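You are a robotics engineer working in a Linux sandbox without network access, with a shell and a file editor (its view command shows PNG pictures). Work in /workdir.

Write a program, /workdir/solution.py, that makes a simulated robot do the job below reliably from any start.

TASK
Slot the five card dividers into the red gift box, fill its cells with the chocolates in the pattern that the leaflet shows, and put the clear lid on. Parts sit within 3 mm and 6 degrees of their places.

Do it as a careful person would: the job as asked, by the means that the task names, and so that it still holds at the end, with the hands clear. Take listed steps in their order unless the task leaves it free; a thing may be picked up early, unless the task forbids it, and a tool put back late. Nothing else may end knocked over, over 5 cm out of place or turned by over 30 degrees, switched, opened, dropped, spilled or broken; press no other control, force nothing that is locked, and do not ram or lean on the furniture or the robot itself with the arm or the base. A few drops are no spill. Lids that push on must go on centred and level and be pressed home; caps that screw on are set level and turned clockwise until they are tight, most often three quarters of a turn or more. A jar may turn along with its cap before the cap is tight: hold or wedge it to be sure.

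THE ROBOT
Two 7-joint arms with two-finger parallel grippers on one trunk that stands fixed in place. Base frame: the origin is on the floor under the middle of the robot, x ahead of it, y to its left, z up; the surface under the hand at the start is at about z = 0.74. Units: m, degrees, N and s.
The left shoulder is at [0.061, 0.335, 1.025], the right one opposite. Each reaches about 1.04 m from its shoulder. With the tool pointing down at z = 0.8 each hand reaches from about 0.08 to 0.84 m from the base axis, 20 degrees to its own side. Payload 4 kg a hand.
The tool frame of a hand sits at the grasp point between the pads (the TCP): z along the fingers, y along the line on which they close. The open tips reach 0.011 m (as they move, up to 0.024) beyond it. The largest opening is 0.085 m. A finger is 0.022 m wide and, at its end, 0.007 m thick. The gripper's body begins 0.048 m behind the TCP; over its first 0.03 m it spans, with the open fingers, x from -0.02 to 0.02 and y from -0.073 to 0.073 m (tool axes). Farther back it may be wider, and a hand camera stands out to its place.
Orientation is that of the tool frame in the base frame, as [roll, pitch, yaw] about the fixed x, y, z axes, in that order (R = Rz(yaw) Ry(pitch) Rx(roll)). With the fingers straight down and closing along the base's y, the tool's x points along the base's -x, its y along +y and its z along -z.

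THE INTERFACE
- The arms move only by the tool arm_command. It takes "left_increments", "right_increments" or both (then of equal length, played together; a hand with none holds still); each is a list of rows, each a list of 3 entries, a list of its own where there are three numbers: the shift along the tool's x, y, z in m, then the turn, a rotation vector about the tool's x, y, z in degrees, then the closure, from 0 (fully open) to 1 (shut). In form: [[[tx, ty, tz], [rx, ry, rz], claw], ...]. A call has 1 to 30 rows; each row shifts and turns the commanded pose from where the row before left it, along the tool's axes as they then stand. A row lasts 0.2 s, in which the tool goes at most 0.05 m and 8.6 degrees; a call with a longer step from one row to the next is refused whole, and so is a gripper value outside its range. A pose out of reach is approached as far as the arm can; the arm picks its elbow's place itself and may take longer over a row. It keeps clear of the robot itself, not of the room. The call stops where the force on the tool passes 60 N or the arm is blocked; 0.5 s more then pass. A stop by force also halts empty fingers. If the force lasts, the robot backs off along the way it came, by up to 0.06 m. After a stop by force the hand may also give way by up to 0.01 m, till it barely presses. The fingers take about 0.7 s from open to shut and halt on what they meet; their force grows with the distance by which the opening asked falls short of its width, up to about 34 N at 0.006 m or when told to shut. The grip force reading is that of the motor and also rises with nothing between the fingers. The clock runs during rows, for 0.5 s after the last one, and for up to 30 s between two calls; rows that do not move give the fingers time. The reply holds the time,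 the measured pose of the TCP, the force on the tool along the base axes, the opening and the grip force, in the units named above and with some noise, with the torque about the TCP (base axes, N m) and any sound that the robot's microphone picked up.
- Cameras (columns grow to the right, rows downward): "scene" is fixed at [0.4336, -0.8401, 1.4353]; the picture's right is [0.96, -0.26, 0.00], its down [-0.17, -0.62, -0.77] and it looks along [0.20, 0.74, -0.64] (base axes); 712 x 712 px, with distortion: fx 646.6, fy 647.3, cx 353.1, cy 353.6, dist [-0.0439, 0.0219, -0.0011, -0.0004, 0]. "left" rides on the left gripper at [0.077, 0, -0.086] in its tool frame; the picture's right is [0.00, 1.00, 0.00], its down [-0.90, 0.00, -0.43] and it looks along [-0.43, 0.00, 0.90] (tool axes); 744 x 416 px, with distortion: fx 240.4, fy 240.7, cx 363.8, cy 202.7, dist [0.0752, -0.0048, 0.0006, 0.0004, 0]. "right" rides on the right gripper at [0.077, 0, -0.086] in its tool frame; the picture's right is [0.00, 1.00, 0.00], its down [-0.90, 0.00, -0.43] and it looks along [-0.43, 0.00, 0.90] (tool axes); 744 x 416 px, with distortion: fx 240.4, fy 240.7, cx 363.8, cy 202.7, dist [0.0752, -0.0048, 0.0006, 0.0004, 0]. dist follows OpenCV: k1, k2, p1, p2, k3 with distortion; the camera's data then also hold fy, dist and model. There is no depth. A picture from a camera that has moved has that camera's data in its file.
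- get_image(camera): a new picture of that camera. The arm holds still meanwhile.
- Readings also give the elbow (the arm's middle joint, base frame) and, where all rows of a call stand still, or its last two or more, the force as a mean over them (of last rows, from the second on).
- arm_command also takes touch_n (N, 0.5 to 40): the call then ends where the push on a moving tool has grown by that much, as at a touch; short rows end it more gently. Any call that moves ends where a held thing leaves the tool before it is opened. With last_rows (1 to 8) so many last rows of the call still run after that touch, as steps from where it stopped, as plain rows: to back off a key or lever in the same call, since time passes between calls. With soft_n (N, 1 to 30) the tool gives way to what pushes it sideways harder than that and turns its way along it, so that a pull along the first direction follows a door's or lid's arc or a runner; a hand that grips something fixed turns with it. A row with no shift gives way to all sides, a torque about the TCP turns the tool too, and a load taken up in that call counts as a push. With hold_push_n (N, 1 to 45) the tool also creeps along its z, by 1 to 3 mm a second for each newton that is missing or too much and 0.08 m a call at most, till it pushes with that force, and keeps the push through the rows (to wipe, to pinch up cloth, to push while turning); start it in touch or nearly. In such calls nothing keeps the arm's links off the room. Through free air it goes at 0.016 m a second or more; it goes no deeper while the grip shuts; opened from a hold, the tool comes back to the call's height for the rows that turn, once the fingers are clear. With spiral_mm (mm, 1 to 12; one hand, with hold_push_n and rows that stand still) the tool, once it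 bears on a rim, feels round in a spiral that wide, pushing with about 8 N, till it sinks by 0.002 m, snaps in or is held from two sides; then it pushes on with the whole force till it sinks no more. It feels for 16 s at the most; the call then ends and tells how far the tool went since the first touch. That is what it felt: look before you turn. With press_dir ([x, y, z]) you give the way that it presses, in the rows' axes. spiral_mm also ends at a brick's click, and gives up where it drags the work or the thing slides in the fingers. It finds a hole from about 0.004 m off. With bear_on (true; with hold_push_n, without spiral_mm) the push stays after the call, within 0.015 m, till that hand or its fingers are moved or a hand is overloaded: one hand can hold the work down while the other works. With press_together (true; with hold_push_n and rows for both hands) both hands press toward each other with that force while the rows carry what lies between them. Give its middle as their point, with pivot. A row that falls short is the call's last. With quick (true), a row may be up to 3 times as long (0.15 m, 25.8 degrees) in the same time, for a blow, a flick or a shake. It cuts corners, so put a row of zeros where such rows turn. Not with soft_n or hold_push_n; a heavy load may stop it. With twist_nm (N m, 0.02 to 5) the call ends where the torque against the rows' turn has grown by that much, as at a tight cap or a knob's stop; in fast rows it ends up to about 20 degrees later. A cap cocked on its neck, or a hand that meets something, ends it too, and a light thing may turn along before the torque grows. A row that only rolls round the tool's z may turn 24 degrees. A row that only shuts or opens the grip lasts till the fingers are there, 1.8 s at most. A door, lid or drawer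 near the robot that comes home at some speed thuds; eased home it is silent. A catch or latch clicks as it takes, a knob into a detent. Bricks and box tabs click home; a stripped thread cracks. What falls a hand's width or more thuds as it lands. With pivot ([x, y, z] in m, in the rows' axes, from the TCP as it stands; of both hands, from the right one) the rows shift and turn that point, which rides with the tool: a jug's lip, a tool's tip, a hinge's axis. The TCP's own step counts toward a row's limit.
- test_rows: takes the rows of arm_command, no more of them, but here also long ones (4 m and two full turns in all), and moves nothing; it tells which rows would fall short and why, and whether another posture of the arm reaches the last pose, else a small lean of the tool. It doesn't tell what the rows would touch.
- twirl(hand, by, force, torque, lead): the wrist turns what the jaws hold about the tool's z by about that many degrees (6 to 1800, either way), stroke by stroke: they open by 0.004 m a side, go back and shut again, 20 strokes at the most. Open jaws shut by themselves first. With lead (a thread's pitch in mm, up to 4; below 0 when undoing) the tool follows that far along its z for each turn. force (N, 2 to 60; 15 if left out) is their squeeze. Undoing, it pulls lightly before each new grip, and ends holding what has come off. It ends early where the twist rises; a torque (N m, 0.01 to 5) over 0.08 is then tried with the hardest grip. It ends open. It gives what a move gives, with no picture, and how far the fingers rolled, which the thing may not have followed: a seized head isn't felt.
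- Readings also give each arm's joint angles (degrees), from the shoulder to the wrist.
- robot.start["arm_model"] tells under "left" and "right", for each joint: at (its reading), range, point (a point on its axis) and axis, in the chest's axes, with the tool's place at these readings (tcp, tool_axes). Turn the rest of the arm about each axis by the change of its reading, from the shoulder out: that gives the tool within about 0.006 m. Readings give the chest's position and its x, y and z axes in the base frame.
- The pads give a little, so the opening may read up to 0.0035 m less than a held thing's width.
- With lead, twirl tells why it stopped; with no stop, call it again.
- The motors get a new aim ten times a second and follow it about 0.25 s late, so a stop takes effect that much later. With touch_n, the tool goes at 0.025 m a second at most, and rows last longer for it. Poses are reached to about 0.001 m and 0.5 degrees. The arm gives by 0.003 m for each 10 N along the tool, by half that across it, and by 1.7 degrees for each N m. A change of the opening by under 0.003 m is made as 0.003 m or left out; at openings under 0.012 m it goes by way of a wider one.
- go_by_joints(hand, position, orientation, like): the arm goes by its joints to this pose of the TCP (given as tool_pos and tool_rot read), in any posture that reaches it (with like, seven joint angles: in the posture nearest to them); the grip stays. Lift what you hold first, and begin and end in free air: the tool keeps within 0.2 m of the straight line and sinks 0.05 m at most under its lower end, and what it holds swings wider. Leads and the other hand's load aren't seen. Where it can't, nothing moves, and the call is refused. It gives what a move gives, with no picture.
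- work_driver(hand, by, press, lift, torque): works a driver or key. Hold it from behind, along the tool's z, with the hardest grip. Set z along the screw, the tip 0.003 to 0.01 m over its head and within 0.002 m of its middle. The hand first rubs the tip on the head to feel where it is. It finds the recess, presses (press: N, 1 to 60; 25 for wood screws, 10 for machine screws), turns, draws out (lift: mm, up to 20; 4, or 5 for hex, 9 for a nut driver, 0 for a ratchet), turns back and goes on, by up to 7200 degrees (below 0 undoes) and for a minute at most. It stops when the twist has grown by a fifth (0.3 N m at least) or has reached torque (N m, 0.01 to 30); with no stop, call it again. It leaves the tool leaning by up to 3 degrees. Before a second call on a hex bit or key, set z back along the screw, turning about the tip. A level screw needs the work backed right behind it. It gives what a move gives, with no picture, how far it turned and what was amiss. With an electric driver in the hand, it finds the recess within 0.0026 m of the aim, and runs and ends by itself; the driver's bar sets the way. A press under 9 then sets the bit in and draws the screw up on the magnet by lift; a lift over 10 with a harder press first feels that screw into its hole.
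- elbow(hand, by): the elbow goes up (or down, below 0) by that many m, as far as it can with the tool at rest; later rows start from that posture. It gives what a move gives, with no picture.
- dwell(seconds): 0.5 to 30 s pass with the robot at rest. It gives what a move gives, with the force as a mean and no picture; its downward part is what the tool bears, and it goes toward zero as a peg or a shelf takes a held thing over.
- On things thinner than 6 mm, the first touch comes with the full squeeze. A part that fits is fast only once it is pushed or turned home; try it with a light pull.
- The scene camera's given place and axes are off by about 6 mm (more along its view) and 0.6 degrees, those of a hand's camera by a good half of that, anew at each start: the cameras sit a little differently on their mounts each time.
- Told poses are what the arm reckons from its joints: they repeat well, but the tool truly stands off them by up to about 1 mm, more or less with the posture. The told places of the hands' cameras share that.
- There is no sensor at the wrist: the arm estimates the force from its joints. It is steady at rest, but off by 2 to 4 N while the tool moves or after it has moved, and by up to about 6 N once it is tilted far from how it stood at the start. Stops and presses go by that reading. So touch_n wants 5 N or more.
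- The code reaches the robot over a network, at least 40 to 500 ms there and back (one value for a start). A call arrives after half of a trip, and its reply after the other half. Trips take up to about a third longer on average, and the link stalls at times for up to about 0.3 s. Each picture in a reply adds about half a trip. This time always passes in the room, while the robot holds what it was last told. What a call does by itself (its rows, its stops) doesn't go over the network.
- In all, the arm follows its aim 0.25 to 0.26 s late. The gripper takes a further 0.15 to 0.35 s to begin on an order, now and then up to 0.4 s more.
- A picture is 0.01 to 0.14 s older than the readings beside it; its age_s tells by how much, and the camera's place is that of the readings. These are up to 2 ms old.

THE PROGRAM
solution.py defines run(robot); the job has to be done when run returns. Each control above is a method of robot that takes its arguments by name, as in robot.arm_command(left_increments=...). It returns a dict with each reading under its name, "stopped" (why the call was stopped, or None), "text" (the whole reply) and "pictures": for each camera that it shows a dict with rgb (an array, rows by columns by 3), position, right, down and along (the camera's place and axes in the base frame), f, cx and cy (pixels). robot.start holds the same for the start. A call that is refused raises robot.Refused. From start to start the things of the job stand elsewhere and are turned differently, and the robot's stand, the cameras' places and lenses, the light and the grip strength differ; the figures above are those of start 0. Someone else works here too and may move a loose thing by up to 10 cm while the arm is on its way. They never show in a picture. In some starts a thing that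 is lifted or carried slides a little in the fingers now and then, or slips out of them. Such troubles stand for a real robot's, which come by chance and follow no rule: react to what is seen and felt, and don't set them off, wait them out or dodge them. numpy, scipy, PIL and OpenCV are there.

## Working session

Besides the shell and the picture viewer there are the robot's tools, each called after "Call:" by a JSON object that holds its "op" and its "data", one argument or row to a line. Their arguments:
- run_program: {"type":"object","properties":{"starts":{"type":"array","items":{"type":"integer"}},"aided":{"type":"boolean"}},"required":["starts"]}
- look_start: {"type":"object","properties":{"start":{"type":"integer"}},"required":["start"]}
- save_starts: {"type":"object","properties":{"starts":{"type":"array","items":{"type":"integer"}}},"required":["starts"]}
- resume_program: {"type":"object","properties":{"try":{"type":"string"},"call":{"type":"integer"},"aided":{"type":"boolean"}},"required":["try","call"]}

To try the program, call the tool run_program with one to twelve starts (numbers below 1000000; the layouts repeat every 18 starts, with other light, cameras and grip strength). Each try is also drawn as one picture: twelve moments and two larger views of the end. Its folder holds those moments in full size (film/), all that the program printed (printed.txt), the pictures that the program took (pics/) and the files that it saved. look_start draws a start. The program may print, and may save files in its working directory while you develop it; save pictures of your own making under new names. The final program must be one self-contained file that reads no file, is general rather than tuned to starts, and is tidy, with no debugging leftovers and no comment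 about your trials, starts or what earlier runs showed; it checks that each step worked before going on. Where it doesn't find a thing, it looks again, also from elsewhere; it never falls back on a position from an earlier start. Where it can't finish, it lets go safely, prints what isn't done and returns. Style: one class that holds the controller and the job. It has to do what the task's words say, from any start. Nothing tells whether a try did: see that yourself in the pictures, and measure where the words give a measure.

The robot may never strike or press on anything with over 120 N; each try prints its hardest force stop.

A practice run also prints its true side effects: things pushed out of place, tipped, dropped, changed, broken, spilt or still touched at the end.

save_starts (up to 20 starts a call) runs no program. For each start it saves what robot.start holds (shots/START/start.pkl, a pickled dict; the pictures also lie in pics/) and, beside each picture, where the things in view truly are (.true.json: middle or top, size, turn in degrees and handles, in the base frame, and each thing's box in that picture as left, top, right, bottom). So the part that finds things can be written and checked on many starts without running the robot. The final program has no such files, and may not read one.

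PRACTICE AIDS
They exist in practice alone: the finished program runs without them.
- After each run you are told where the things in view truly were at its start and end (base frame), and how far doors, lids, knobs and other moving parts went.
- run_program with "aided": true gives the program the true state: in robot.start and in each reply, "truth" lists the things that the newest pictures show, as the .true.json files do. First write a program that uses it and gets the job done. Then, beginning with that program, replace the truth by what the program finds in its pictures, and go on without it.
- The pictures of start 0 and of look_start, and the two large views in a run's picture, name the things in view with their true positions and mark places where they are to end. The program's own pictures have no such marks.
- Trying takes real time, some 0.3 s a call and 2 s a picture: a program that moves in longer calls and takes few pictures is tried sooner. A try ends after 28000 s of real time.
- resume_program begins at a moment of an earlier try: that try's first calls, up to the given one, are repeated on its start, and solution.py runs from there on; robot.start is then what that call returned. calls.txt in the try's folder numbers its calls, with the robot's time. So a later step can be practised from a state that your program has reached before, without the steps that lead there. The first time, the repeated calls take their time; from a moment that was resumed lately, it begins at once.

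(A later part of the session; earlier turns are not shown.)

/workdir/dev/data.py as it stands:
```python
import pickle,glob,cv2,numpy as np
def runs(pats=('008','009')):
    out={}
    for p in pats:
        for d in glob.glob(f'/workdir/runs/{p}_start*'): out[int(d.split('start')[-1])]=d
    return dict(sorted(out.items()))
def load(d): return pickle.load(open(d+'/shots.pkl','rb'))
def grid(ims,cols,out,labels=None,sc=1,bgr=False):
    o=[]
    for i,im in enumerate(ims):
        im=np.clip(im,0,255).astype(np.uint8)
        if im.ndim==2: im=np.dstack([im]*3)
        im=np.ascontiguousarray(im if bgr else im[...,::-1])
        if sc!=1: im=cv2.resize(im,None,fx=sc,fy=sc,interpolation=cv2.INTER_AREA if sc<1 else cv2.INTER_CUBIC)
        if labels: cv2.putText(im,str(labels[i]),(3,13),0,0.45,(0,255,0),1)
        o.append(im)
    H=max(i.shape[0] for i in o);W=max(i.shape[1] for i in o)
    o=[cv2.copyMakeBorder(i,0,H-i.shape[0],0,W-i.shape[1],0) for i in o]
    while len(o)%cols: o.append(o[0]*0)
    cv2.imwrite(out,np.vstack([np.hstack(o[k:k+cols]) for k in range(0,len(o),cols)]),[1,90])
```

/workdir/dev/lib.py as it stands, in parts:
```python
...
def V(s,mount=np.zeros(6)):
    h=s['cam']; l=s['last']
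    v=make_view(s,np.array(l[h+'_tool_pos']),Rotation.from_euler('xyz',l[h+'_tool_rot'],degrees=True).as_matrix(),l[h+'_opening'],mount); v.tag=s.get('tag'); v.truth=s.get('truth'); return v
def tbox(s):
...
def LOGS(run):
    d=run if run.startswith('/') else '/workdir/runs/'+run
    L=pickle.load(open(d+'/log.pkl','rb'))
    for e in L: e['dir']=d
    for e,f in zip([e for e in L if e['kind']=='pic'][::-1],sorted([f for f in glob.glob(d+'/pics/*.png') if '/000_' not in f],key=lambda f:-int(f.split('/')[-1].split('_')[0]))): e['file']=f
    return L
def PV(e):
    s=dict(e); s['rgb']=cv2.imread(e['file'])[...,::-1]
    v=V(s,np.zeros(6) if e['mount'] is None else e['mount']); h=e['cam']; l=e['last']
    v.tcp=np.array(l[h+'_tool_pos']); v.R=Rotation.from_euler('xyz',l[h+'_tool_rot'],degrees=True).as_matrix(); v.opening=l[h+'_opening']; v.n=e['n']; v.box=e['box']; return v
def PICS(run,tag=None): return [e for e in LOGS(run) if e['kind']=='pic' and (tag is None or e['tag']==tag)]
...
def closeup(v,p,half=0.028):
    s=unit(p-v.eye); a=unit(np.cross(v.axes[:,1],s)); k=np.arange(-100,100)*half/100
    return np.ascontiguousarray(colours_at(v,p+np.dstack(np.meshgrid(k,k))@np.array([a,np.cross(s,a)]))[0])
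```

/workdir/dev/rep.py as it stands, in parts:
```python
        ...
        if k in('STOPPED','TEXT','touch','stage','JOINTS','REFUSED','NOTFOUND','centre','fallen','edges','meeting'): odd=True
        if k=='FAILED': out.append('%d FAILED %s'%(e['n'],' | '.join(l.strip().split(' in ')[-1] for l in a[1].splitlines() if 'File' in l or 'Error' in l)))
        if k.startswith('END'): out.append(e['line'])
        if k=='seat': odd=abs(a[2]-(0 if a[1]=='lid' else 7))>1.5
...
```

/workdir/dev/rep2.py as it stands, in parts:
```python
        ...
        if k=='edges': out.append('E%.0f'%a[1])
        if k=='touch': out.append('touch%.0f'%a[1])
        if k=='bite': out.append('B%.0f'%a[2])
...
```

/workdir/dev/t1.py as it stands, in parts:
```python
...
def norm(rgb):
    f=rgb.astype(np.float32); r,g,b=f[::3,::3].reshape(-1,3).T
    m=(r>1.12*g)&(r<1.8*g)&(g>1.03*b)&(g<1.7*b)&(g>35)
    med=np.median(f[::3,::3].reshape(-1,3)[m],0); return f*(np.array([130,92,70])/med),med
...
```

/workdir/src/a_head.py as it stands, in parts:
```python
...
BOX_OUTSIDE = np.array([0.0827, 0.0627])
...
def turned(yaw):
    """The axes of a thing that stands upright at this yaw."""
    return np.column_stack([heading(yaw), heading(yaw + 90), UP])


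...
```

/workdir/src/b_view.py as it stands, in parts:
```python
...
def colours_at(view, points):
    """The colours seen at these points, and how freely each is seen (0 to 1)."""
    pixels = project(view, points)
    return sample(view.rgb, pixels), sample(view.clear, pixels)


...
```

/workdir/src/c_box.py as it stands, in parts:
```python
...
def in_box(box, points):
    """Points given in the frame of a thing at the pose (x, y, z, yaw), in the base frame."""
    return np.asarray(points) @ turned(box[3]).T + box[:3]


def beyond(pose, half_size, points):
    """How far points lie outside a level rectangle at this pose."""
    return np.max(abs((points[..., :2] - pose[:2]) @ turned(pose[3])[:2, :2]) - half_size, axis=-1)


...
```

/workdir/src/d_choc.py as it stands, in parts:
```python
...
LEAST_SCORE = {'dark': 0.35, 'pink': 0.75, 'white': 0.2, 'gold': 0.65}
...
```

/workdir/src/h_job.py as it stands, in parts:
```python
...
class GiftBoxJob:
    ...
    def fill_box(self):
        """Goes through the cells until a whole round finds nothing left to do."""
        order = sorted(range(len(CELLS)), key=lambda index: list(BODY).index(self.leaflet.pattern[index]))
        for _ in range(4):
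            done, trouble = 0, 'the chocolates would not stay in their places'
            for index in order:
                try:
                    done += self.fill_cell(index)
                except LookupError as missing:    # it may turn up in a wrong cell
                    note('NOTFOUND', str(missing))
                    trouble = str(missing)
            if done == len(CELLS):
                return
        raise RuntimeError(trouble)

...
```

Call:
{"op": "run_program", "data": {
  "starts": [138,139,132,133,134,135],
  "aided": true
}}

```text
start 138: the program ran to its end; ended at 1464 s after 980 calls; force stops 0; side effects: none; picture: runs/034_start138/film.png
truly, at the start (base frame, m): red gift box middle [0.646, 0.077, 0.751], turned -92.0 degrees; long card divider middle [0.644, 0.278, 0.756], turned -89.0 degrees; long card divider middle [0.58, 0.277, 0.756], turned -89.0 degrees; short card divider middle [0.516, 0.276, 0.756], turned -89.0 degrees; short card divider middle [0.548, 0.277, 0.756], turned -89.0 degrees; short card divider middle [0.612, 0.278, 0.756], turned -89.0 degrees; dark chocolate middle [0.775, -0.076, 0.757], turned -31.0 degrees; dark chocolate middle [0.811, -0.022, 0.752], turned -135.0 degrees; dark chocolate middle [0.668, -0.07, 0.764], turned -109.0 degrees; dark chocolate middle [0.513, 0.104, 0.752], turned -22.0 degrees; raspberry chocolate middle [0.747, -0.257, 0.763], turned -142.0 degrees; raspberry chocolate middle [0.513, -0.022, 0.751], turned -40.0 degrees; raspberry chocolate middle [0.674, -0.323, 0.751], turned -33.0 degrees; raspberry chocolate middle [0.756, -0.344, 0.751], turned -104.0 degrees; white truffle middle [0.588, -0.243, 0.764], turned -116.0 degrees; white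 truffle middle [0.577, -0.16, 0.764], turned 162.0 degrees
truly, at the end (base frame, m): red gift box middle [0.646, 0.077, 0.751], turned -92.0 degrees; long card divider middle [0.666, 0.077, 0.752], turned -92.0 degrees; long card divider middle [0.625, 0.079, 0.752], turned -92.0 degrees; short card divider middle [0.644, 0.037, 0.752], turned -3.0 degrees; short card divider middle [0.647, 0.118, 0.752], turned -3.0 degrees; short card divider middle [0.646, 0.077, 0.752], turned -3.0 degrees; dark chocolate middle [0.646, 0.097, 0.756], turned 68.0 degrees; dark chocolate middle [0.603, 0.019, 0.756], turned -141.0 degrees; dark chocolate middle [0.663, 0.0, 0.774], turned -118.0 degrees; dark chocolate middle [0.645, 0.056, 0.756], turned -20.0 degrees; raspberry chocolate middle [0.648, 0.137, 0.755], turned -93.0 degrees; raspberry chocolate middle [0.606, 0.058, 0.755], turned -28.0 degrees; raspberry chocolate middle [0.645, 0.019, 0.755], turned 3.0 degrees; raspberry chocolate middle [0.686, 0.096, 0.755], turned -39.0 degrees; white truffle middle [0.606, 0.098, 0.756], turned -147.0 degrees; white truffle middle [0.684, 0.057, 0.756], turned 88.0 degrees
FAILED RuntimeError('no more dark chocolates were found')

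start 139: the program ran to its end; ended at 1228 s after 938 calls; force stops 0; side effects: none; picture: runs/034_start139/film.png
truly, at the start (base frame, m): red gift box middle [0.536, 0.089, 0.751], turned -109.0 degrees; long card divider middle [0.725, 0.319, 0.756], turned -72.0 degrees; long card divider middle [0.664, 0.3, 0.756], turned -72.0 degrees; short card divider middle [0.603, 0.281, 0.756], turned -72.0 degrees; short card divider middle [0.633, 0.29, 0.756], turned -72.0 degrees; short card divider middle [0.694, 0.31, 0.756], turned -72.0 degrees; dark chocolate middle [0.735, -0.093, 0.752], turned -72.0 degrees; dark chocolate middle [0.758, -0.195, 0.752], turned -122.0 degrees; dark chocolate middle [0.563, -0.141, 0.764], turned 79.0 degrees; dark chocolate middle [0.731, -0.249, 0.752], turned 38.0 degrees; raspberry chocolate middle [0.503, -0.212, 0.751], turned -97.0 degrees; raspberry chocolate middle [0.464, -0.067, 0.751], turned 176.0 degrees; raspberry chocolate middle [0.569, -0.06, 0.751], turned 140.0 degrees; raspberry chocolate middle [0.644, -0.293, 0.763], turned -117.0 degrees; white truffle middle [0.57, -0.382, 0.752], turned -152.0 degrees; white truffle middle [0.459, -0.283, 0.752], turned -60.0 degrees
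truly, at the end (base frame, m): red gift box middle [0.534, 0.088, 0.751], turned -109.0 degrees; long card divider middle [0.553, 0.081, 0.752], turned -109.0 degrees; long card divider middle [0.515, 0.094, 0.752], turned -109.0 degrees; short card divider middle [0.534, 0.087, 0.752], turned -19.0 degrees; short card divider middle [0.548, 0.126, 0.752], turned -18.0 degrees; short card divider middle [0.521, 0.05, 0.752], turned -19.0 degrees; dark chocolate middle [0.477, 0.043, 0.756], turned -82.0 degrees; dark chocolate middle [0.54, 0.107, 0.756], turned -81.0 degrees; dark chocolate middle [0.527, 0.068, 0.756], turned 68.0 degrees; dark chocolate middle [0.589, 0.131, 0.757], turned 96.0 degrees; raspberry chocolate middle [0.579, 0.093, 0.755], turned -125.0 degrees; raspberry chocolate middle [0.49, 0.083, 0.755], turned -177.0 degrees; raspberry chocolate middle [0.514, 0.032, 0.755], turned 133.0 degrees; raspberry chocolate middle [0.554, 0.145, 0.755], turned -120.0 degrees; white truffle middle [0.565, 0.056, 0.756], turned 70.0 degrees; white truffle middle [0.504, 0.12, 0.756], turned -64.0 degrees

start 132: the program ran to its end; ended at 9064 s after 8962 calls; force stops 0; side effects: none; picture: runs/034_start132/film.png
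truly, at the start (base frame, m): red gift box middle [0.448, 0.066, 0.751], turned -178.0 degrees; long card divider middle [0.59, 0.315, 0.756], turned -120.0 degrees; long card divider middle [0.535, 0.347, 0.756], turned -120.0 degrees; short card divider middle [0.48, 0.379, 0.756], turned -120.0 degrees; short card divider middle [0.507, 0.363, 0.756], turned -120.0 degrees; short card divider middle [0.563, 0.331, 0.756], turned -120.0 degrees; dark chocolate middle [0.686, 0.187, 0.752], turned -87.0 degrees; dark chocolate middle [0.759, -0.351, 0.752], turned 132.0 degrees; dark chocolate middle [0.817, -0.174, 0.752], turned 141.0 degrees; dark chocolate middle [0.819, -0.058, 0.752], turned 78.0 degrees; raspberry chocolate middle [0.837, -0.003, 0.751], turned 91.0 degrees; raspberry chocolate middle [0.758, -0.01, 0.751], turned 159.0 degrees; raspberry chocolate middle [0.504, -0.275, 0.751], turned 91.0 degrees; raspberry chocolate middle [0.501, -0.209, 0.751], turned 6.0 degrees; white truffle middle [0.739, 0.093, 0.752], turned -13.0 degrees; white truffle middle [0.706, -0.082, 0.764], turned -141.0 degrees
truly, at the end (base frame, m): red gift box middle [0.447, 0.066, 0.751], turned -178.0 degrees; long card divider middle [0.446, 0.086, 0.752], turned -178.0 degrees; long card divider middle [0.448, 0.046, 0.752], turned -178.0 degrees; short card divider middle [0.488, 0.067, 0.752], turned -87.0 degrees; short card divider middle [0.407, 0.065, 0.752], turned -87.0 degrees; short card divider middle [0.447, 0.066, 0.752], turned -88.0 degrees; dark chocolate middle [0.387, 0.104, 0.756], turned -56.0 degrees; dark chocolate middle [0.468, 0.065, 0.756], turned 127.0 degrees; dark chocolate middle [0.509, 0.027, 0.756], turned -1.0 degrees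; dark chocolate middle [0.429, 0.064, 0.756], turned 119.0 degrees; raspberry chocolate middle [0.507, 0.069, 0.755], turned 49.0 degrees; raspberry chocolate middle [0.387, 0.063, 0.755], turned -180.0 degrees; raspberry chocolate middle [0.487, -0.068, 0.751], turned 95.0 degrees; raspberry chocolate middle [0.427, 0.106, 0.755], turned 2.0 degrees; white truffle middle [0.439, -0.068, 0.752], turned 124.0 degrees; white truffle middle [0.465, 0.108, 0.756], turned -164.0 degrees
FAILED RuntimeError('no more gold chocolates were found')

start 133: the program ran to its end; ended at 1580 s after 1243 calls; force stops 0; side effects: none; picture: runs/034_start133/film.png
truly, at the start (base frame, m): red gift box middle [0.593, 0.019, 0.751], turned 169.0 degrees; long card divider middle [0.706, 0.334, 0.756], turned -77.0 degrees; long card divider middle [0.644, 0.319, 0.756], turned -77.0 degrees; short card divider middle [0.581, 0.305, 0.756], turned -77.0 degrees; short card divider middle [0.613, 0.312, 0.756], turned -77.0 degrees; short card divider middle [0.675, 0.326, 0.756], turned -77.0 degrees; dark chocolate middle [0.765, -0.11, 0.752], turned -2.0 degrees; dark chocolate middle [0.497, -0.161, 0.752], turned -6.0 degrees; dark chocolate middle [0.605, 0.154, 0.752], turned -12.0 degrees; dark chocolate middle [0.664, -0.155, 0.764], turned -179.0 degrees; raspberry chocolate middle [0.464, -0.286, 0.751], turned 114.0 degrees; raspberry chocolate middle [0.561, -0.242, 0.763], turned -83.0 degrees; raspberry chocolate middle [0.76, -0.299, 0.751], turned 166.0 degrees; raspberry chocolate middle [0.511, -0.375, 0.751], turned -58.0 degrees; white truffle middle [0.668, -0.325, 0.764], turned 167.0 degrees; white truffle middle [0.752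, -0.163, 0.752], turned 105.0 degrees
truly, at the end (base frame, m): red gift box middle [0.596, 0.018, 0.751], turned 168.0 degrees; long card divider middle [0.6, 0.038, 0.752], turned -12.0 degrees; long card divider middle [0.591, -0.002, 0.752], turned -12.0 degrees; short card divider middle [0.596, 0.018, 0.752], turned -102.0 degrees; short card divider middle [0.556, 0.026, 0.752], turned -102.0 degrees; short card divider middle [0.635, 0.01, 0.752], turned -103.0 degrees; dark chocolate middle [0.646, -0.033, 0.756], turned 0.0 degrees; dark chocolate middle [0.576, 0.024, 0.756], turned -42.0 degrees; dark chocolate middle [0.545, 0.069, 0.756], turned 116.0 degrees; dark chocolate middle [0.616, 0.014, 0.756], turned -175.0 degrees; raspberry chocolate middle [0.655, 0.006, 0.755], turned 115.0 degrees; raspberry chocolate middle [0.608, -0.024, 0.755], turned -103.0 degrees; raspberry chocolate middle [0.538, 0.03, 0.755], turned 168.0 degrees; raspberry chocolate middle [0.585, 0.061, 0.755], turned -75.0 degrees; white truffle middle [0.624, 0.054, 0.756], turned 166.0 degrees; white truffle middle [0.569, -0.017, 0.756], turned 138.0 degrees
FAILED RuntimeError('no more dark chocolates were found')

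start 134: the program ran to its end; ended at 416 s after 296 calls; force stops 0; side effects: none; picture: runs/034_start134/film.png
truly, at the start (base frame, m): red gift box middle [0.596, -0.077, 0.751], turned -86.0 degrees; long card divider middle [0.699, 0.245, 0.756], turned -66.0 degrees; long card divider middle [0.64, 0.219, 0.756], turned -66.0 degrees; short card divider middle [0.582, 0.193, 0.756], turned -66.0 degrees; short card divider middle [0.611, 0.206, 0.756], turned -66.0 degrees; short card divider middle [0.67, 0.232, 0.756], turned -66.0 degrees; dark chocolate middle [0.506, -0.391, 0.757], turned -149.0 degrees; dark chocolate middle [0.736, -0.42, 0.752], turned -72.0 degrees; dark chocolate middle [0.472, -0.124, 0.752], turned 51.0 degrees; dark chocolate middle [0.445, -0.39, 0.752], turned 104.0 degrees; raspberry chocolate middle [0.757, -0.357, 0.751], turned 10.0 degrees; raspberry chocolate middle [0.568, -0.466, 0.751], turned -83.0 degrees; raspberry chocolate middle [0.485, -0.212, 0.751], turned -159.0 degrees; raspberry chocolate middle [0.763, -0.119, 0.751], turned -141.0 degrees; white truffle middle [0.496, -0.442, 0.752], turned -64.0 degrees; white truffle middle [0.676, -0.283, 0.764], turned -37.0 degrees
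truly, at the end (base frame, m): red gift box middle [0.597, -0.077, 0.751], turned -86.0 degrees; long card divider middle [0.617, -0.075, 0.752], turned -86.0 degrees; long card divider middle [0.577, -0.079, 0.752], turned -86.0 degrees; short card divider middle [0.597, -0.077, 0.752], turned 5.0 degrees; short card divider middle [0.594, -0.037, 0.752], turned 6.0 degrees; short card divider middle [0.6, -0.117, 0.752], turned 5.0 degrees; dark chocolate middle [0.563, -0.14, 0.756], turned 170.0 degrees; dark chocolate middle [0.631, -0.05, 0.757], turned 33.0 degrees; dark chocolate middle [0.595, -0.056, 0.756], turned 51.0 degrees; dark chocolate middle [0.598, -0.096, 0.756], turned 84.0 degrees; raspberry chocolate middle [0.757, -0.357, 0.751], turned 10.0 degrees; raspberry chocolate middle [0.568, -0.466, 0.751], turned -83.0 degrees; raspberry chocolate middle [0.485, -0.212, 0.751], turned -159.0 degrees; raspberry chocolate middle [0.763, -0.119, 0.751], turned -141.0 degrees; white truffle middle [0.496, -0.442, 0.752], turned -64.0 degrees; white truffle middle [0.676, -0.283, 0.764], turned -37.0 degrees
FAILED RuntimeError('the arm met something on its way')

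start 135: the program ran to its end; ended at 1357 s after 1041 calls; force stops 0; side effects: none; picture: runs/034_start135/film.png
truly, at the start (base frame, m): red gift box middle [0.576, 0.035, 0.751], turned -21.0 degrees; long card divider middle [0.711, 0.265, 0.756], turned -67.0 degrees; long card divider middle [0.652, 0.24, 0.756], turned -67.0 degrees; short card divider middle [0.593, 0.215, 0.756], turned -67.0 degrees; short card divider middle [0.623, 0.227, 0.756], turned -67.0 degrees; short card divider middle [0.681, 0.252, 0.756], turned -67.0 degrees; dark chocolate middle [0.518, -0.419, 0.752], turned -149.0 degrees; dark chocolate middle [0.752, -0.419, 0.752], turned 128.0 degrees; dark chocolate middle [0.793, -0.348, 0.752], turned -137.0 degrees; dark chocolate middle [0.727, -0.191, 0.764], turned 69.0 degrees; raspberry chocolate middle [0.605, -0.286, 0.763], turned -90.0 degrees; raspberry chocolate middle [0.489, -0.217, 0.751], turned 166.0 degrees; raspberry chocolate middle [0.632, -0.13, 0.751], turned -44.0 degrees; raspberry chocolate middle [0.543, -0.17, 0.751], turned -56.0 degrees; white truffle middle [0.693, -0.134, 0.752], turned -12.0 degrees; white truffle middle [0.541, -0.218, 0.752], turned 104.0 degrees
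truly, at the end (base frame, m): red gift box middle [0.577, 0.036, 0.751], turned -21.0 degrees; long card divider middle [0.571, 0.017, 0.752], turned -21.0 degrees; long card divider middle [0.584, 0.055, 0.752], turned -21.0 degrees; short card divider middle [0.577, 0.036, 0.752], turned -109.0 degrees; short card divider middle [0.539, 0.05, 0.752], turned -110.0 degrees; short card divider middle [0.615, 0.022, 0.752], turned -110.0 degrees; dark chocolate middle [0.534, 0.092, 0.756], turned 159.0 degrees; dark chocolate middle [0.558, 0.042, 0.756], turned 127.0 degrees; dark chocolate middle [0.619, -0.024, 0.756], turned -139.0 degrees; dark chocolate middle [0.596, 0.029, 0.756], turned 39.0 degrees; raspberry chocolate middle [0.571, 0.08, 0.755], turned -127.0 degrees; raspberry chocolate middle [0.521, 0.057, 0.755], turned -150.0 degrees; raspberry chocolate middle [0.632, 0.015, 0.755], turned -22.0 degrees; raspberry chocolate middle [0.581, -0.008, 0.755], turned -60.0 degrees; white truffle middle [0.609, 0.066, 0.756], turned 6.0 degrees; white truffle middle [0.543, 0.007, 0.756], turned 103.0 degrees
```

```bash
cd /workdir/dev; cat > rep3.py <<'E'
"""Drop tests of chocolates."""
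from lib import *
import os
lim=int(os.environ.get('LIM',1400))
for run in sorted(sum([glob.glob('/workdir/runs/'+r+'*') for r in sys.argv[1:]],[])):
    print('==',run.split('/')[-1]); out=[]; box=None; last=None; on=False; seen={}
    for e in LOGS(run):
        if e['kind']=='pic': box=e['box']
        if e['kind']=='arm': last=e['reading']
        if e['kind']=='pic': hand=e['cam']
        if e['kind']!='note': continue
        a=e['args']; k=a[0]
        if k=='STOPPED':
            p=(np.array(last[hand+'_tool_pos'])-box[:3])@turned(box[3])*1e3
            out.append('\n%d %s%s'%(e['n'],'DROP' if 'INJ' in a[1] else 'SLIP' if 'held' in a[1] else a[1][:110],np.round(p).astype(int).tolist()))
        if k=='cell':
            c='-' if a[3] is None else a[3][0][0]+('' if a[3][1] else '~')+('%.0f'%np.linalg.norm(a[4]) if np.linalg.norm(a[4])>2.4 else '')
            if c!=a[2][0] and (c!='-' or a[1] in seen): out.append('%d:c%d%s=%s'%(e['n'],a[1],a[2][0],c))
            seen[a[1]]=1
        if k=='examine' and (a[4][2]<0.99 or a[5]<LEAST_SCORE[a[1]]): out.append('ex%s(%.1f,%s)'%(a[1][0],a[4][2],'ok' if a[5]>LEAST_SCORE[a[1]] else 'no'))
        if k=='gripped' and not 21<a[1]<29: out.append('G%.0f'%a[1])
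        if k=='touch' and a[1]>3: out.append('touch%.0f'%a[1])
        if k=='stage': out.append('stage')
        if k=='NOTFOUND': out.append('NOTFOUND')
        if k=='after' and a[1]=='lid': out.append('lid%s'%(None if a[2] is None else np.round([*a[2],a[4]]).astype(int).tolist()))
        if k=='lying' and a[1]=='lid': out.append('ly%s'%(None if a[2] is None else int(a[2][2]-740)))
        if k=='FAILED': out.append('\n%d FAILED '%e['n']+a[1].splitlines()[-1])
    s=' '.join(out).replace(', ',','); print(s if len(s)<lim else s[:lim-100]+' ... '+s[-100:])
E
python rep3.py 034
```

```text
== 034_start132

227 DROP[50,-30,99] 235:c6d=- exd(1.0,no) exd(1.0,no) exd(1.0,no) exd(1.0,no) exd(0.0,no) exd(1.0,no) exd(1.0,no) exd(0.3,ok) 
347 DROP[132,-20,108] exd(1.0,no) exd(1.0,no) exd(1.0,no) exd(1.0,no) exd(1.0,no) exd(1.0,no) exd(1.0,no) exd(1.0,no) exd(0.0,ok) stage touch3 
522 DROP[64,-219,100] 533:c8g=- exg(1.0,no) 
613 DROP[-22,-129,100] 621:c4p=- 648:c4p=p2 stage exp(0.0,no) exp(-0.2,no) exp(0.0,ok) stage 
759 DROP[7,-152,99] exp(0.0,no) exp(0.1,no) exp(-0.3,no) exp(0.3,no) exp(0.0,no) exp(0.0,no) exp(-0.3,no) exp(-0.3,no) exp(-1.0,ok) stage exp(-1.0,ok) stage exp(-1.0,ok) stage exp(-1.0,ok) stage exp(-1.0,ok) stage exp(-1.0,ok) stage exp(-1.0,ok) stage 993:c10p=- exp(-1.0,ok) stage exp(-1.0,ok) stage exp(-1.0,ok) stage exp(-1.0,ok) stage exp(-1.0,ok) stage exp(-1.0,ok) stage exp(-1.0,ok) stage exp(-1.0,ok) stage 1184:c10p=- exp(-1.0,ok) stage exp(-1.0,ok) stage exp(-1.0,ok) stage exp(-1.0,ok) stage exp(-1.0,ok) stage exp(-1.0,ok) stage exp(-1.0,ok) stage exp(-1.0,ok) stage 1373:c10p=- exp(-1.0,ok) stage exp(-1.0,ok) stage exp(-1.0,ok) stage exp(-1.0,ok) stage exp(-1.0,ok) stage exp(-1.0,ok) stage exp(-1.0,ok) stage exp(-1.0,ok) stage 1559:c10p=- exp(-1.0,ok) stage exp(-1.0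,ok) stage exp(-1.0,ok) stage exp(-1.0,ok) stage exp(-1.0,ok) stage exp(-1.0,ok) stage exp(-1.0,ok) stage e ... tage 8830:c9w=- stage 8898:c9w=- stage 
8962 FAILED RuntimeError: no more gold chocolates were found
== 034_start133

165 DROP[-26,85,100] 174:c0d=- 
222 DROP[-9,-32,100] 231:c5d=- exd(1.0,no) exd(1.0,no) exd(1.0,no) exd(-0.5,no) exd(-0.4,no) exd(1.0,no) exd(1.0,no) exd(1.0,no) 369:c11d=d4 380:c11d=d~ stage 
389 DROP[142,-54,67] 396:c11d=- exd(1.0,no) exd(1.0,no) exd(1.0,no) exd(-0.8,ok) exd(1.0,no) exd(1.0,no) 473:c11d=d~5 stage 493:c11d=- 517:c11d=d3 
690 DROP[37,161,99] 698:c7p=- exp(0.1,no) exp(0.0,no) exp(0.0,no) 841:c11d=d~ stage 858:c11d=- 881:c11d=d~3 stage 898:c11d=- 924:c11d=d~ stage 942:c11d=- 966:c11d=d~4 stage 984:c11d=- 1008:c11d=- exd(1.0,no) exd(1.0,no) exd(-0.6,no) exd(0.3,no) exd(1.0,no) exd(1.0,no) exd(1.0,no) NOTFOUND 1094:c11d=d~ stage 1114:c11d=- 1139:c11d=- exd(1.0,no) exd(1.0,no) exd(0.1,no) NOTFOUND 1201:c11d=- exd(1.0,no) NOTFOUND 
1243 FAILED RuntimeError: no more dark chocolates were found
== 034_start134
176:c0d=d8 187:c0d=d3 
265 DROP[60,-39,101] 272:c11d=- exd(1.0,no) exd(0.3,no) exd(-0.2,no) 
296 stopped in row 2 (left hand): the arm was blocked (hand on something outside); the commanded pose is now the m[643,-139,107] 
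296 FAILED RuntimeError: the arm met something on its way
== 034_start135

169 DROP[-65,80,98] 176:c0d=- 205:c0d=d3 exd(1.0,no) exd(1.0,no) 430:c4p=p3 444:c4p=p3 exp(-0.2,no) 
495 DROP[61,0,99] 505:c7p=- exp(-0.1,no) exp(0.1,no) exp(-1.0,ok) exp(-0.1,no) exp(0.1,ok) exp(-0.2,no) exp(-0.3,no) exp(-0.3,no) exp(-0.5,no) exp(-0.4,no) exp(-0.5,no) exp(-0.3,no) exp(0.0,no) exp(1.0,no) exp(0.0,no) exp(-0.5,no) exp(-0.5,no) exp(0.1,no) exp(0.0,no) exp(0.0,no) exp(-0.6,no) exp(-0.1,no) exp(0.2,no) exp(0.0,no) exp(-0.7,no) exp(-0.3,no) NOTFOUND 737:c2w=p~8 touch5 stage 756:c2w=- 780:c2w=w3 832:c3g=g3 845:c3g=g3 868:c10p=- exp(0.1,ok) stage exp(-1.0,ok) stage 
914 DROP[45,128,56] exp(0.0,no) exp(-0.2,no) exp(-0.3,no) exp(0.0,no) exp(0.3,no) ly31 ly-1 ly31 ly31 
1026 DROP[-87,-70,100] lid[0,0,0,0,2]
== 034_start138

198 DROP[-44,-20,100] 205:c5d=- 
243 DROP[-24,-5,99] 250:c6d=- exd(0.7,ok) G29 stage touch4 exd(1.0,no) exd(1.0,no) exd(-0.1,no) exd(1.0,no) exd(1.0,no) exd(1.0,no) exd(1.0,no) exd(1.0,no) exd(1.0,no) NOTFOUND 
419 DROP[-146,69,99] 429:c3g=- exg(0.0,ok) stage 564:c4p=d10 577:c4p=- 
592 DROP[-60,0,72] exp(-0.9,no) 
710 DROP[-110,53,100] 718:c2w=- exw(-0.1,ok) stage 816:c11d=- exd(1.0,no) exd(1.0,no) NOTFOUND 876:c11d=- exd(1.0,no) exd(1.0,no) NOTFOUND 936:c11d=- exd(1.0,no) NOTFOUND 
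980 FAILED RuntimeError: no more dark chocolates were found
== 034_start139

168 DROP[-103,-35,100] 176:c0d=- 
248 DROP[-29,-67,101] 258:c6d=- exd(1.0,no) exd(1.0,no) exd(0.3,no) exd(1.0,no) exd(1.0,no) exd(1.0,no) exd(1.0,no) exd(1.0,no) exd(1.0,no) exd(1.0,no) exd(0.3,no) exd(-0.2,no) 
387 DROP[-14,-85,99] 396:c11d=- exd(0.1,no) exd(0.0,no) exd(1.0,no) exd(-0.1,no) exd(1.0,no) exd(1.0,no) G30 464:c11d=d~ 
472 SLIP[62,-41,90] 475:c11d=d~4 488:c11d=d8 exg(0.0,ok) stage exg(0.9,ok) stage 
622 DROP[-176,-23,98] 630:c1p=- exp(0.5,no) exp(-0.8,ok) exp(-0.9,no) exp(-0.8,no) exp(0.0,no) 
816 DROP[-349,-161,100] 823:c9w=- exw(-0.1,ok) stage stage ly31 ly31 
926 DROP[59,-117,100] lid[-1,0,0,0,2]
```

```bash
cd /workdir/dev; python - <<'E'
from lib import *
ims=[];lab=[]
for run,n in [('034_start138',250),('034_start138',816),('034_start133',231),('034_start133',380),('034_start133',841),('034_start133',1201),('034_start134',272),('034_start135',505),('034_start139',258),('034_start139',396),('034_start132',235),('034_start132',648)]:
    e=[e for e in PICS(run,'look_into') if e['n']>=n][0]; v=PV(e); b=e['box']
    g=np.dstack([*np.meshgrid(np.arange(-190,190)*0.0007,-np.arange(-150,150)*0.0007),np.full((300,380),0.018)])
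    ims.append(np.ascontiguousarray(colours_at(v,in_box(b,g))[0])); lab.append('%s %d'%(run[9:],e['n']))
grid(ims,4,'/workdir/v/a.jpg',lab,1.0)
E
```

```text
(no output)
```

View /workdir/v/a.jpg

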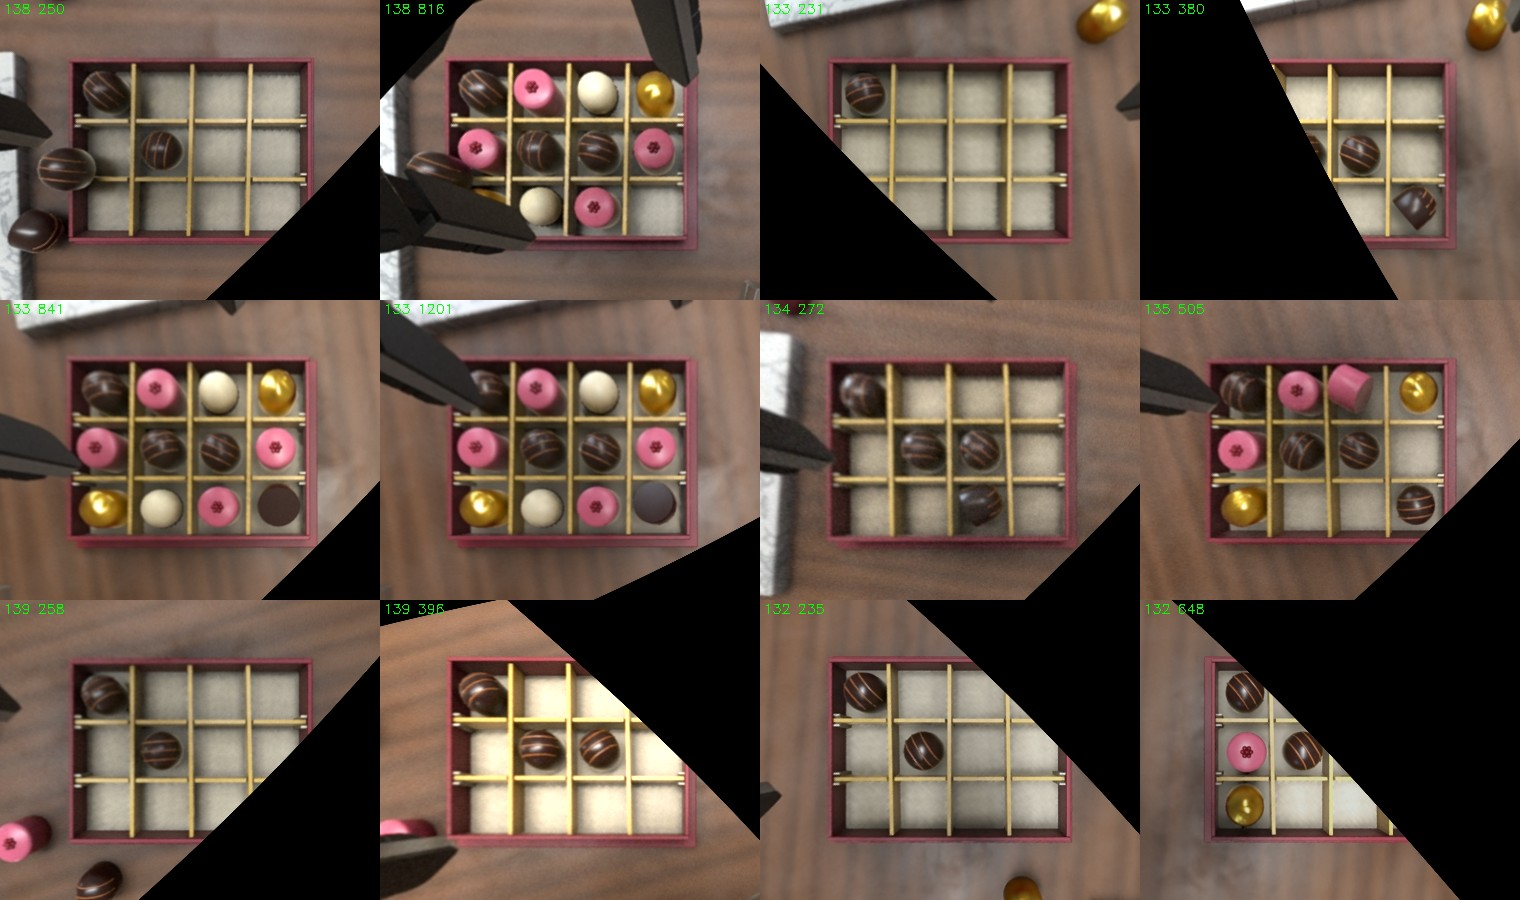

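```bash
cd /workdir/dev; python - <<'E'
from lib import *
K={'dark':'dark','pink':'rasp','white':'white','gold':'gold'}
ims=[];lab=[];seen=set()
for run in sorted(glob.glob('/workdir/runs/034*')):
    P=[]
    for e in LOGS(run):
        if e['kind']=='pic' and e['tag']=='examine': P.append(e)
        if e['kind']=='note' and e['args'][0]=='examine':
            a=e['args']; T=[t for p in P[-3:] for t in p['truth'] if K[a[1]] in t['name'] and np.linalg.norm(np.array(t['centre'])[:2]-a[2][:2])<0.03]
            if not T: continue
            t=T[0]; ok=a[5]>LEAST_SCORE[a[1]]; fit=np.degrees(np.arccos(np.clip(a[4][2],-1,1)))
            key=(run,a[1],t['tilt']//30,ok,int(fit//30))
            if (t['tilt']>120 or not ok or abs(fit-t['tilt'])>30) and key not in seen:
                seen.add(key); print(run[-3:],e['n'],a[1],'true tilt',t['tilt'],'z',t['centre'][2],'fit',int(fit),'score %.2f'%a[5],'err',np.round(a[3]-np.array(t['centre'])*1e3),'beyond %.0f'%(1e3*beyond(P[-1]['box'],BOX_OUTSIDE,np.array(t['centre']))))
                for p in P[-3:]: ims.append(closeup(PV(p),np.array(t['centre']))); lab.append('%s %d'%(run[-3:],p['n']))
grid(ims,9,'/workdir/v/a.jpg',lab,0.8)
E
```

```text
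132 836 pink true tilt 169 z 0.753 fit 166 score 0.87 err [1. 1. 1.] beyond 18
132 857 pink true tilt 180 z 0.751 fit 180 score 1.24 err [1. 0. 0.] beyond 70
132 880 pink true tilt 180 z 0.751 fit 172 score 1.23 err [ 1. -0.  0.] beyond 73
132 3810 pink true tilt 180 z 0.751 fit 180 score 0.74 err [ 1. -0.  0.] beyond 73
132 3847 pink true tilt 180 z 0.751 fit 0 score 0.00 err [-2. -4. -8.] beyond 73
133 349 dark true tilt 91 z 0.754 fit 0 score 0.58 err [2. 1. 2.] beyond 70
133 429 dark true tilt 162 z 0.752 fit 145 score 0.47 err [  2.   5. -15.] beyond 55
133 454 dark true tilt 162 z 0.752 fit 0 score 0.64 err [2. 1. 8.] beyond 55
134 160 dark true tilt 33 z 0.757 fit 0 score 0.49 err [ 1.  1. -2.] beyond 225
135 523 pink true tilt 0 z 0.755 fit 169 score 1.04 err [-0. -1. -2.] beyond -24
135 904 pink true tilt 180 z 0.751 fit 180 score 1.30 err [-2.  1.  1.] beyond 64
138 262 dark true tilt 91 z 0.754 fit 45 score 0.52 err [ 0. -1. -3.] beyond 24
139 446 dark true tilt 91 z 0.754 fit 0 score 0.58 err [ 2. -0.  1.] beyond 140
```

View /workdir/v/a.jpg

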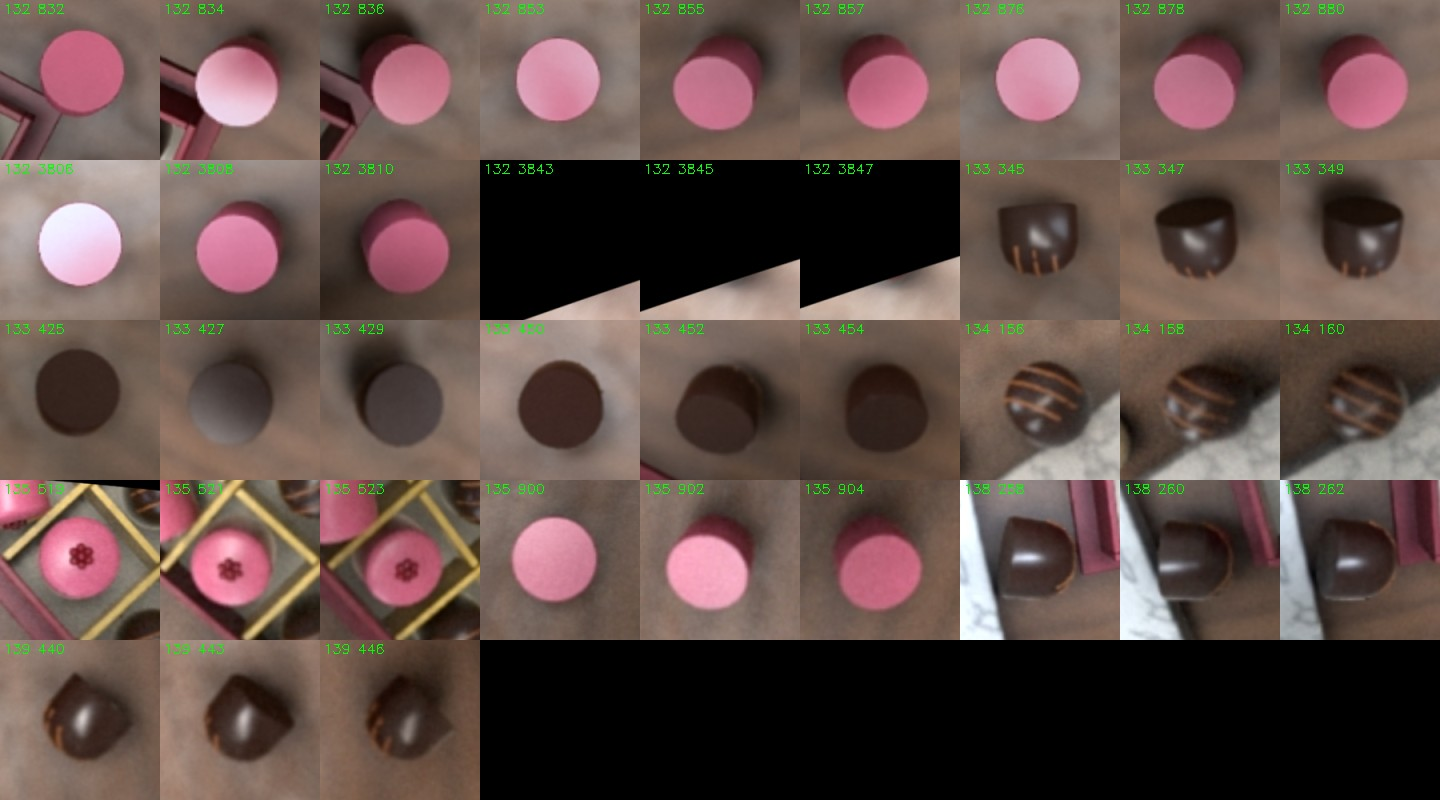

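```bash
cd /workdir/dev; python - <<'E'
from lib import *
e=[p for p in PICS('034_start133') if p['n']==345][0]
for t in e['truth']:
    if 'dark' in t['name'] and t['tilt']>50: print(t)
print(len(e['truth']))
E
cat mk_cset.py | head -40; ls /workdir/v /workdir/dev/*.pkl /tmp/*.pkl 2>/dev/null; du -sh /workdir/runs; df -h /workdir | tail -1; ls /workdir/runs | cut -c1-3 | uniq -c | tr '\n' ' '
```

```text
{'name': 'dark chocolate', 'centre': [0.638, 0.146, 0.754], 'size': [0.028, 0.028, 0.024], 'yaw': -100.0, 'tilt': 91, 'foot_top_z': [0.739, 0.769]}
16
# cache of small crops round every chocolate for fast offline tests
from lib import *
M=pickle.load(open('/workdir/v/mounts.pkl','rb'))
KN={'dark':'dark','raspberry':'pink','white':'white','gold':'gold'}
def crop(v,c,half=75):
    u=np.int32(project(v,c)); x0,y0=max(u[0]-half,0),max(u[1]-half,0)
    w=SimpleNamespace(**vars(v)); w.rgb=v.rgb[y0:u[1]+half,x0:u[0]+half].copy(); w.clear=v.clear[y0:u[1]+half,x0:u[0]+half].copy(); w.centre=v.centre-[x0,y0]; w.truth=None; return w
out=[]
for k,d in runs().items():
    S=load(d); W=[V(s,M[k,'right']) for s in S[12:21]]; T={}
    for s in S[12:21]:
        for t in s['truth']:
            if t['name'].split()[0] in KN: T[(t['name'],tuple(np.round(t['centre'],2)))]=t
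    T=list(T.values())
    for c in rough_chocolates([V(s,M[k,'right']) for s in S[9:11]]):
        if c.kind=='gold' and c.score>0.55 and all(np.linalg.norm(c.middle-t['centre'])>0.02 for t in T): T.append(dict(name='gold',centre=c.middle,tilt=-1))
    for t in T:
        c=np.array(t['centre']); kind=KN[t['name'].split()[0]]
        ok=[v for v in W if colours_at(v,(c+lattice(0.016,0.016))[:,None])[1].min()>0.9 and np.linalg.norm(v.eye-c)<0.27]
        ok.sort(key=lambda v:np.linalg.norm(v.eye-c)); ok=ok[:2]
        if len(ok)==2 and not(k==4 and kind=='pink'): out.append(dict(k=k,kind=kind,c=c,tilt=t['tilt'],views=[crop(v,c) for v in ok]))
pickle.dump(out,open('/workdir/v/cset.pkl','wb')); print(len(out))
/workdir/v:
a.jpg
a.png
b.jpg
b.png
bset.pkl
cset.pkl
fset.pkl
m0.jpg
m1.jpg
m2.jpg
mount0_left.npy
mount0_right.npy
mounts.pkl
s0.png
s1.png
s10.png
s11.png
s12.png
s13.png
s14.png
s15.png
s16.png
s17.png
s18.png
s19.png
s2.png
s20.png
s3.png
s4.png
s5.png
s6.png
s7.png
s8.png
s9.png
5.5G	/workdir/runs
/dev/vda        252G  8.0G   74G  10% /
      1 002       1 004       1 005       1 006       1 007       3 008       8 009       1 010       1 011       2 012       1 013       1 014       1 015       1 016       1 017       1 018       1 019       4 020       1 021       6 022       6 023       1 024       1 025      12 026       6 027       1 028       8 029      12 030       8 031       4 032      12 033       6 034 
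```

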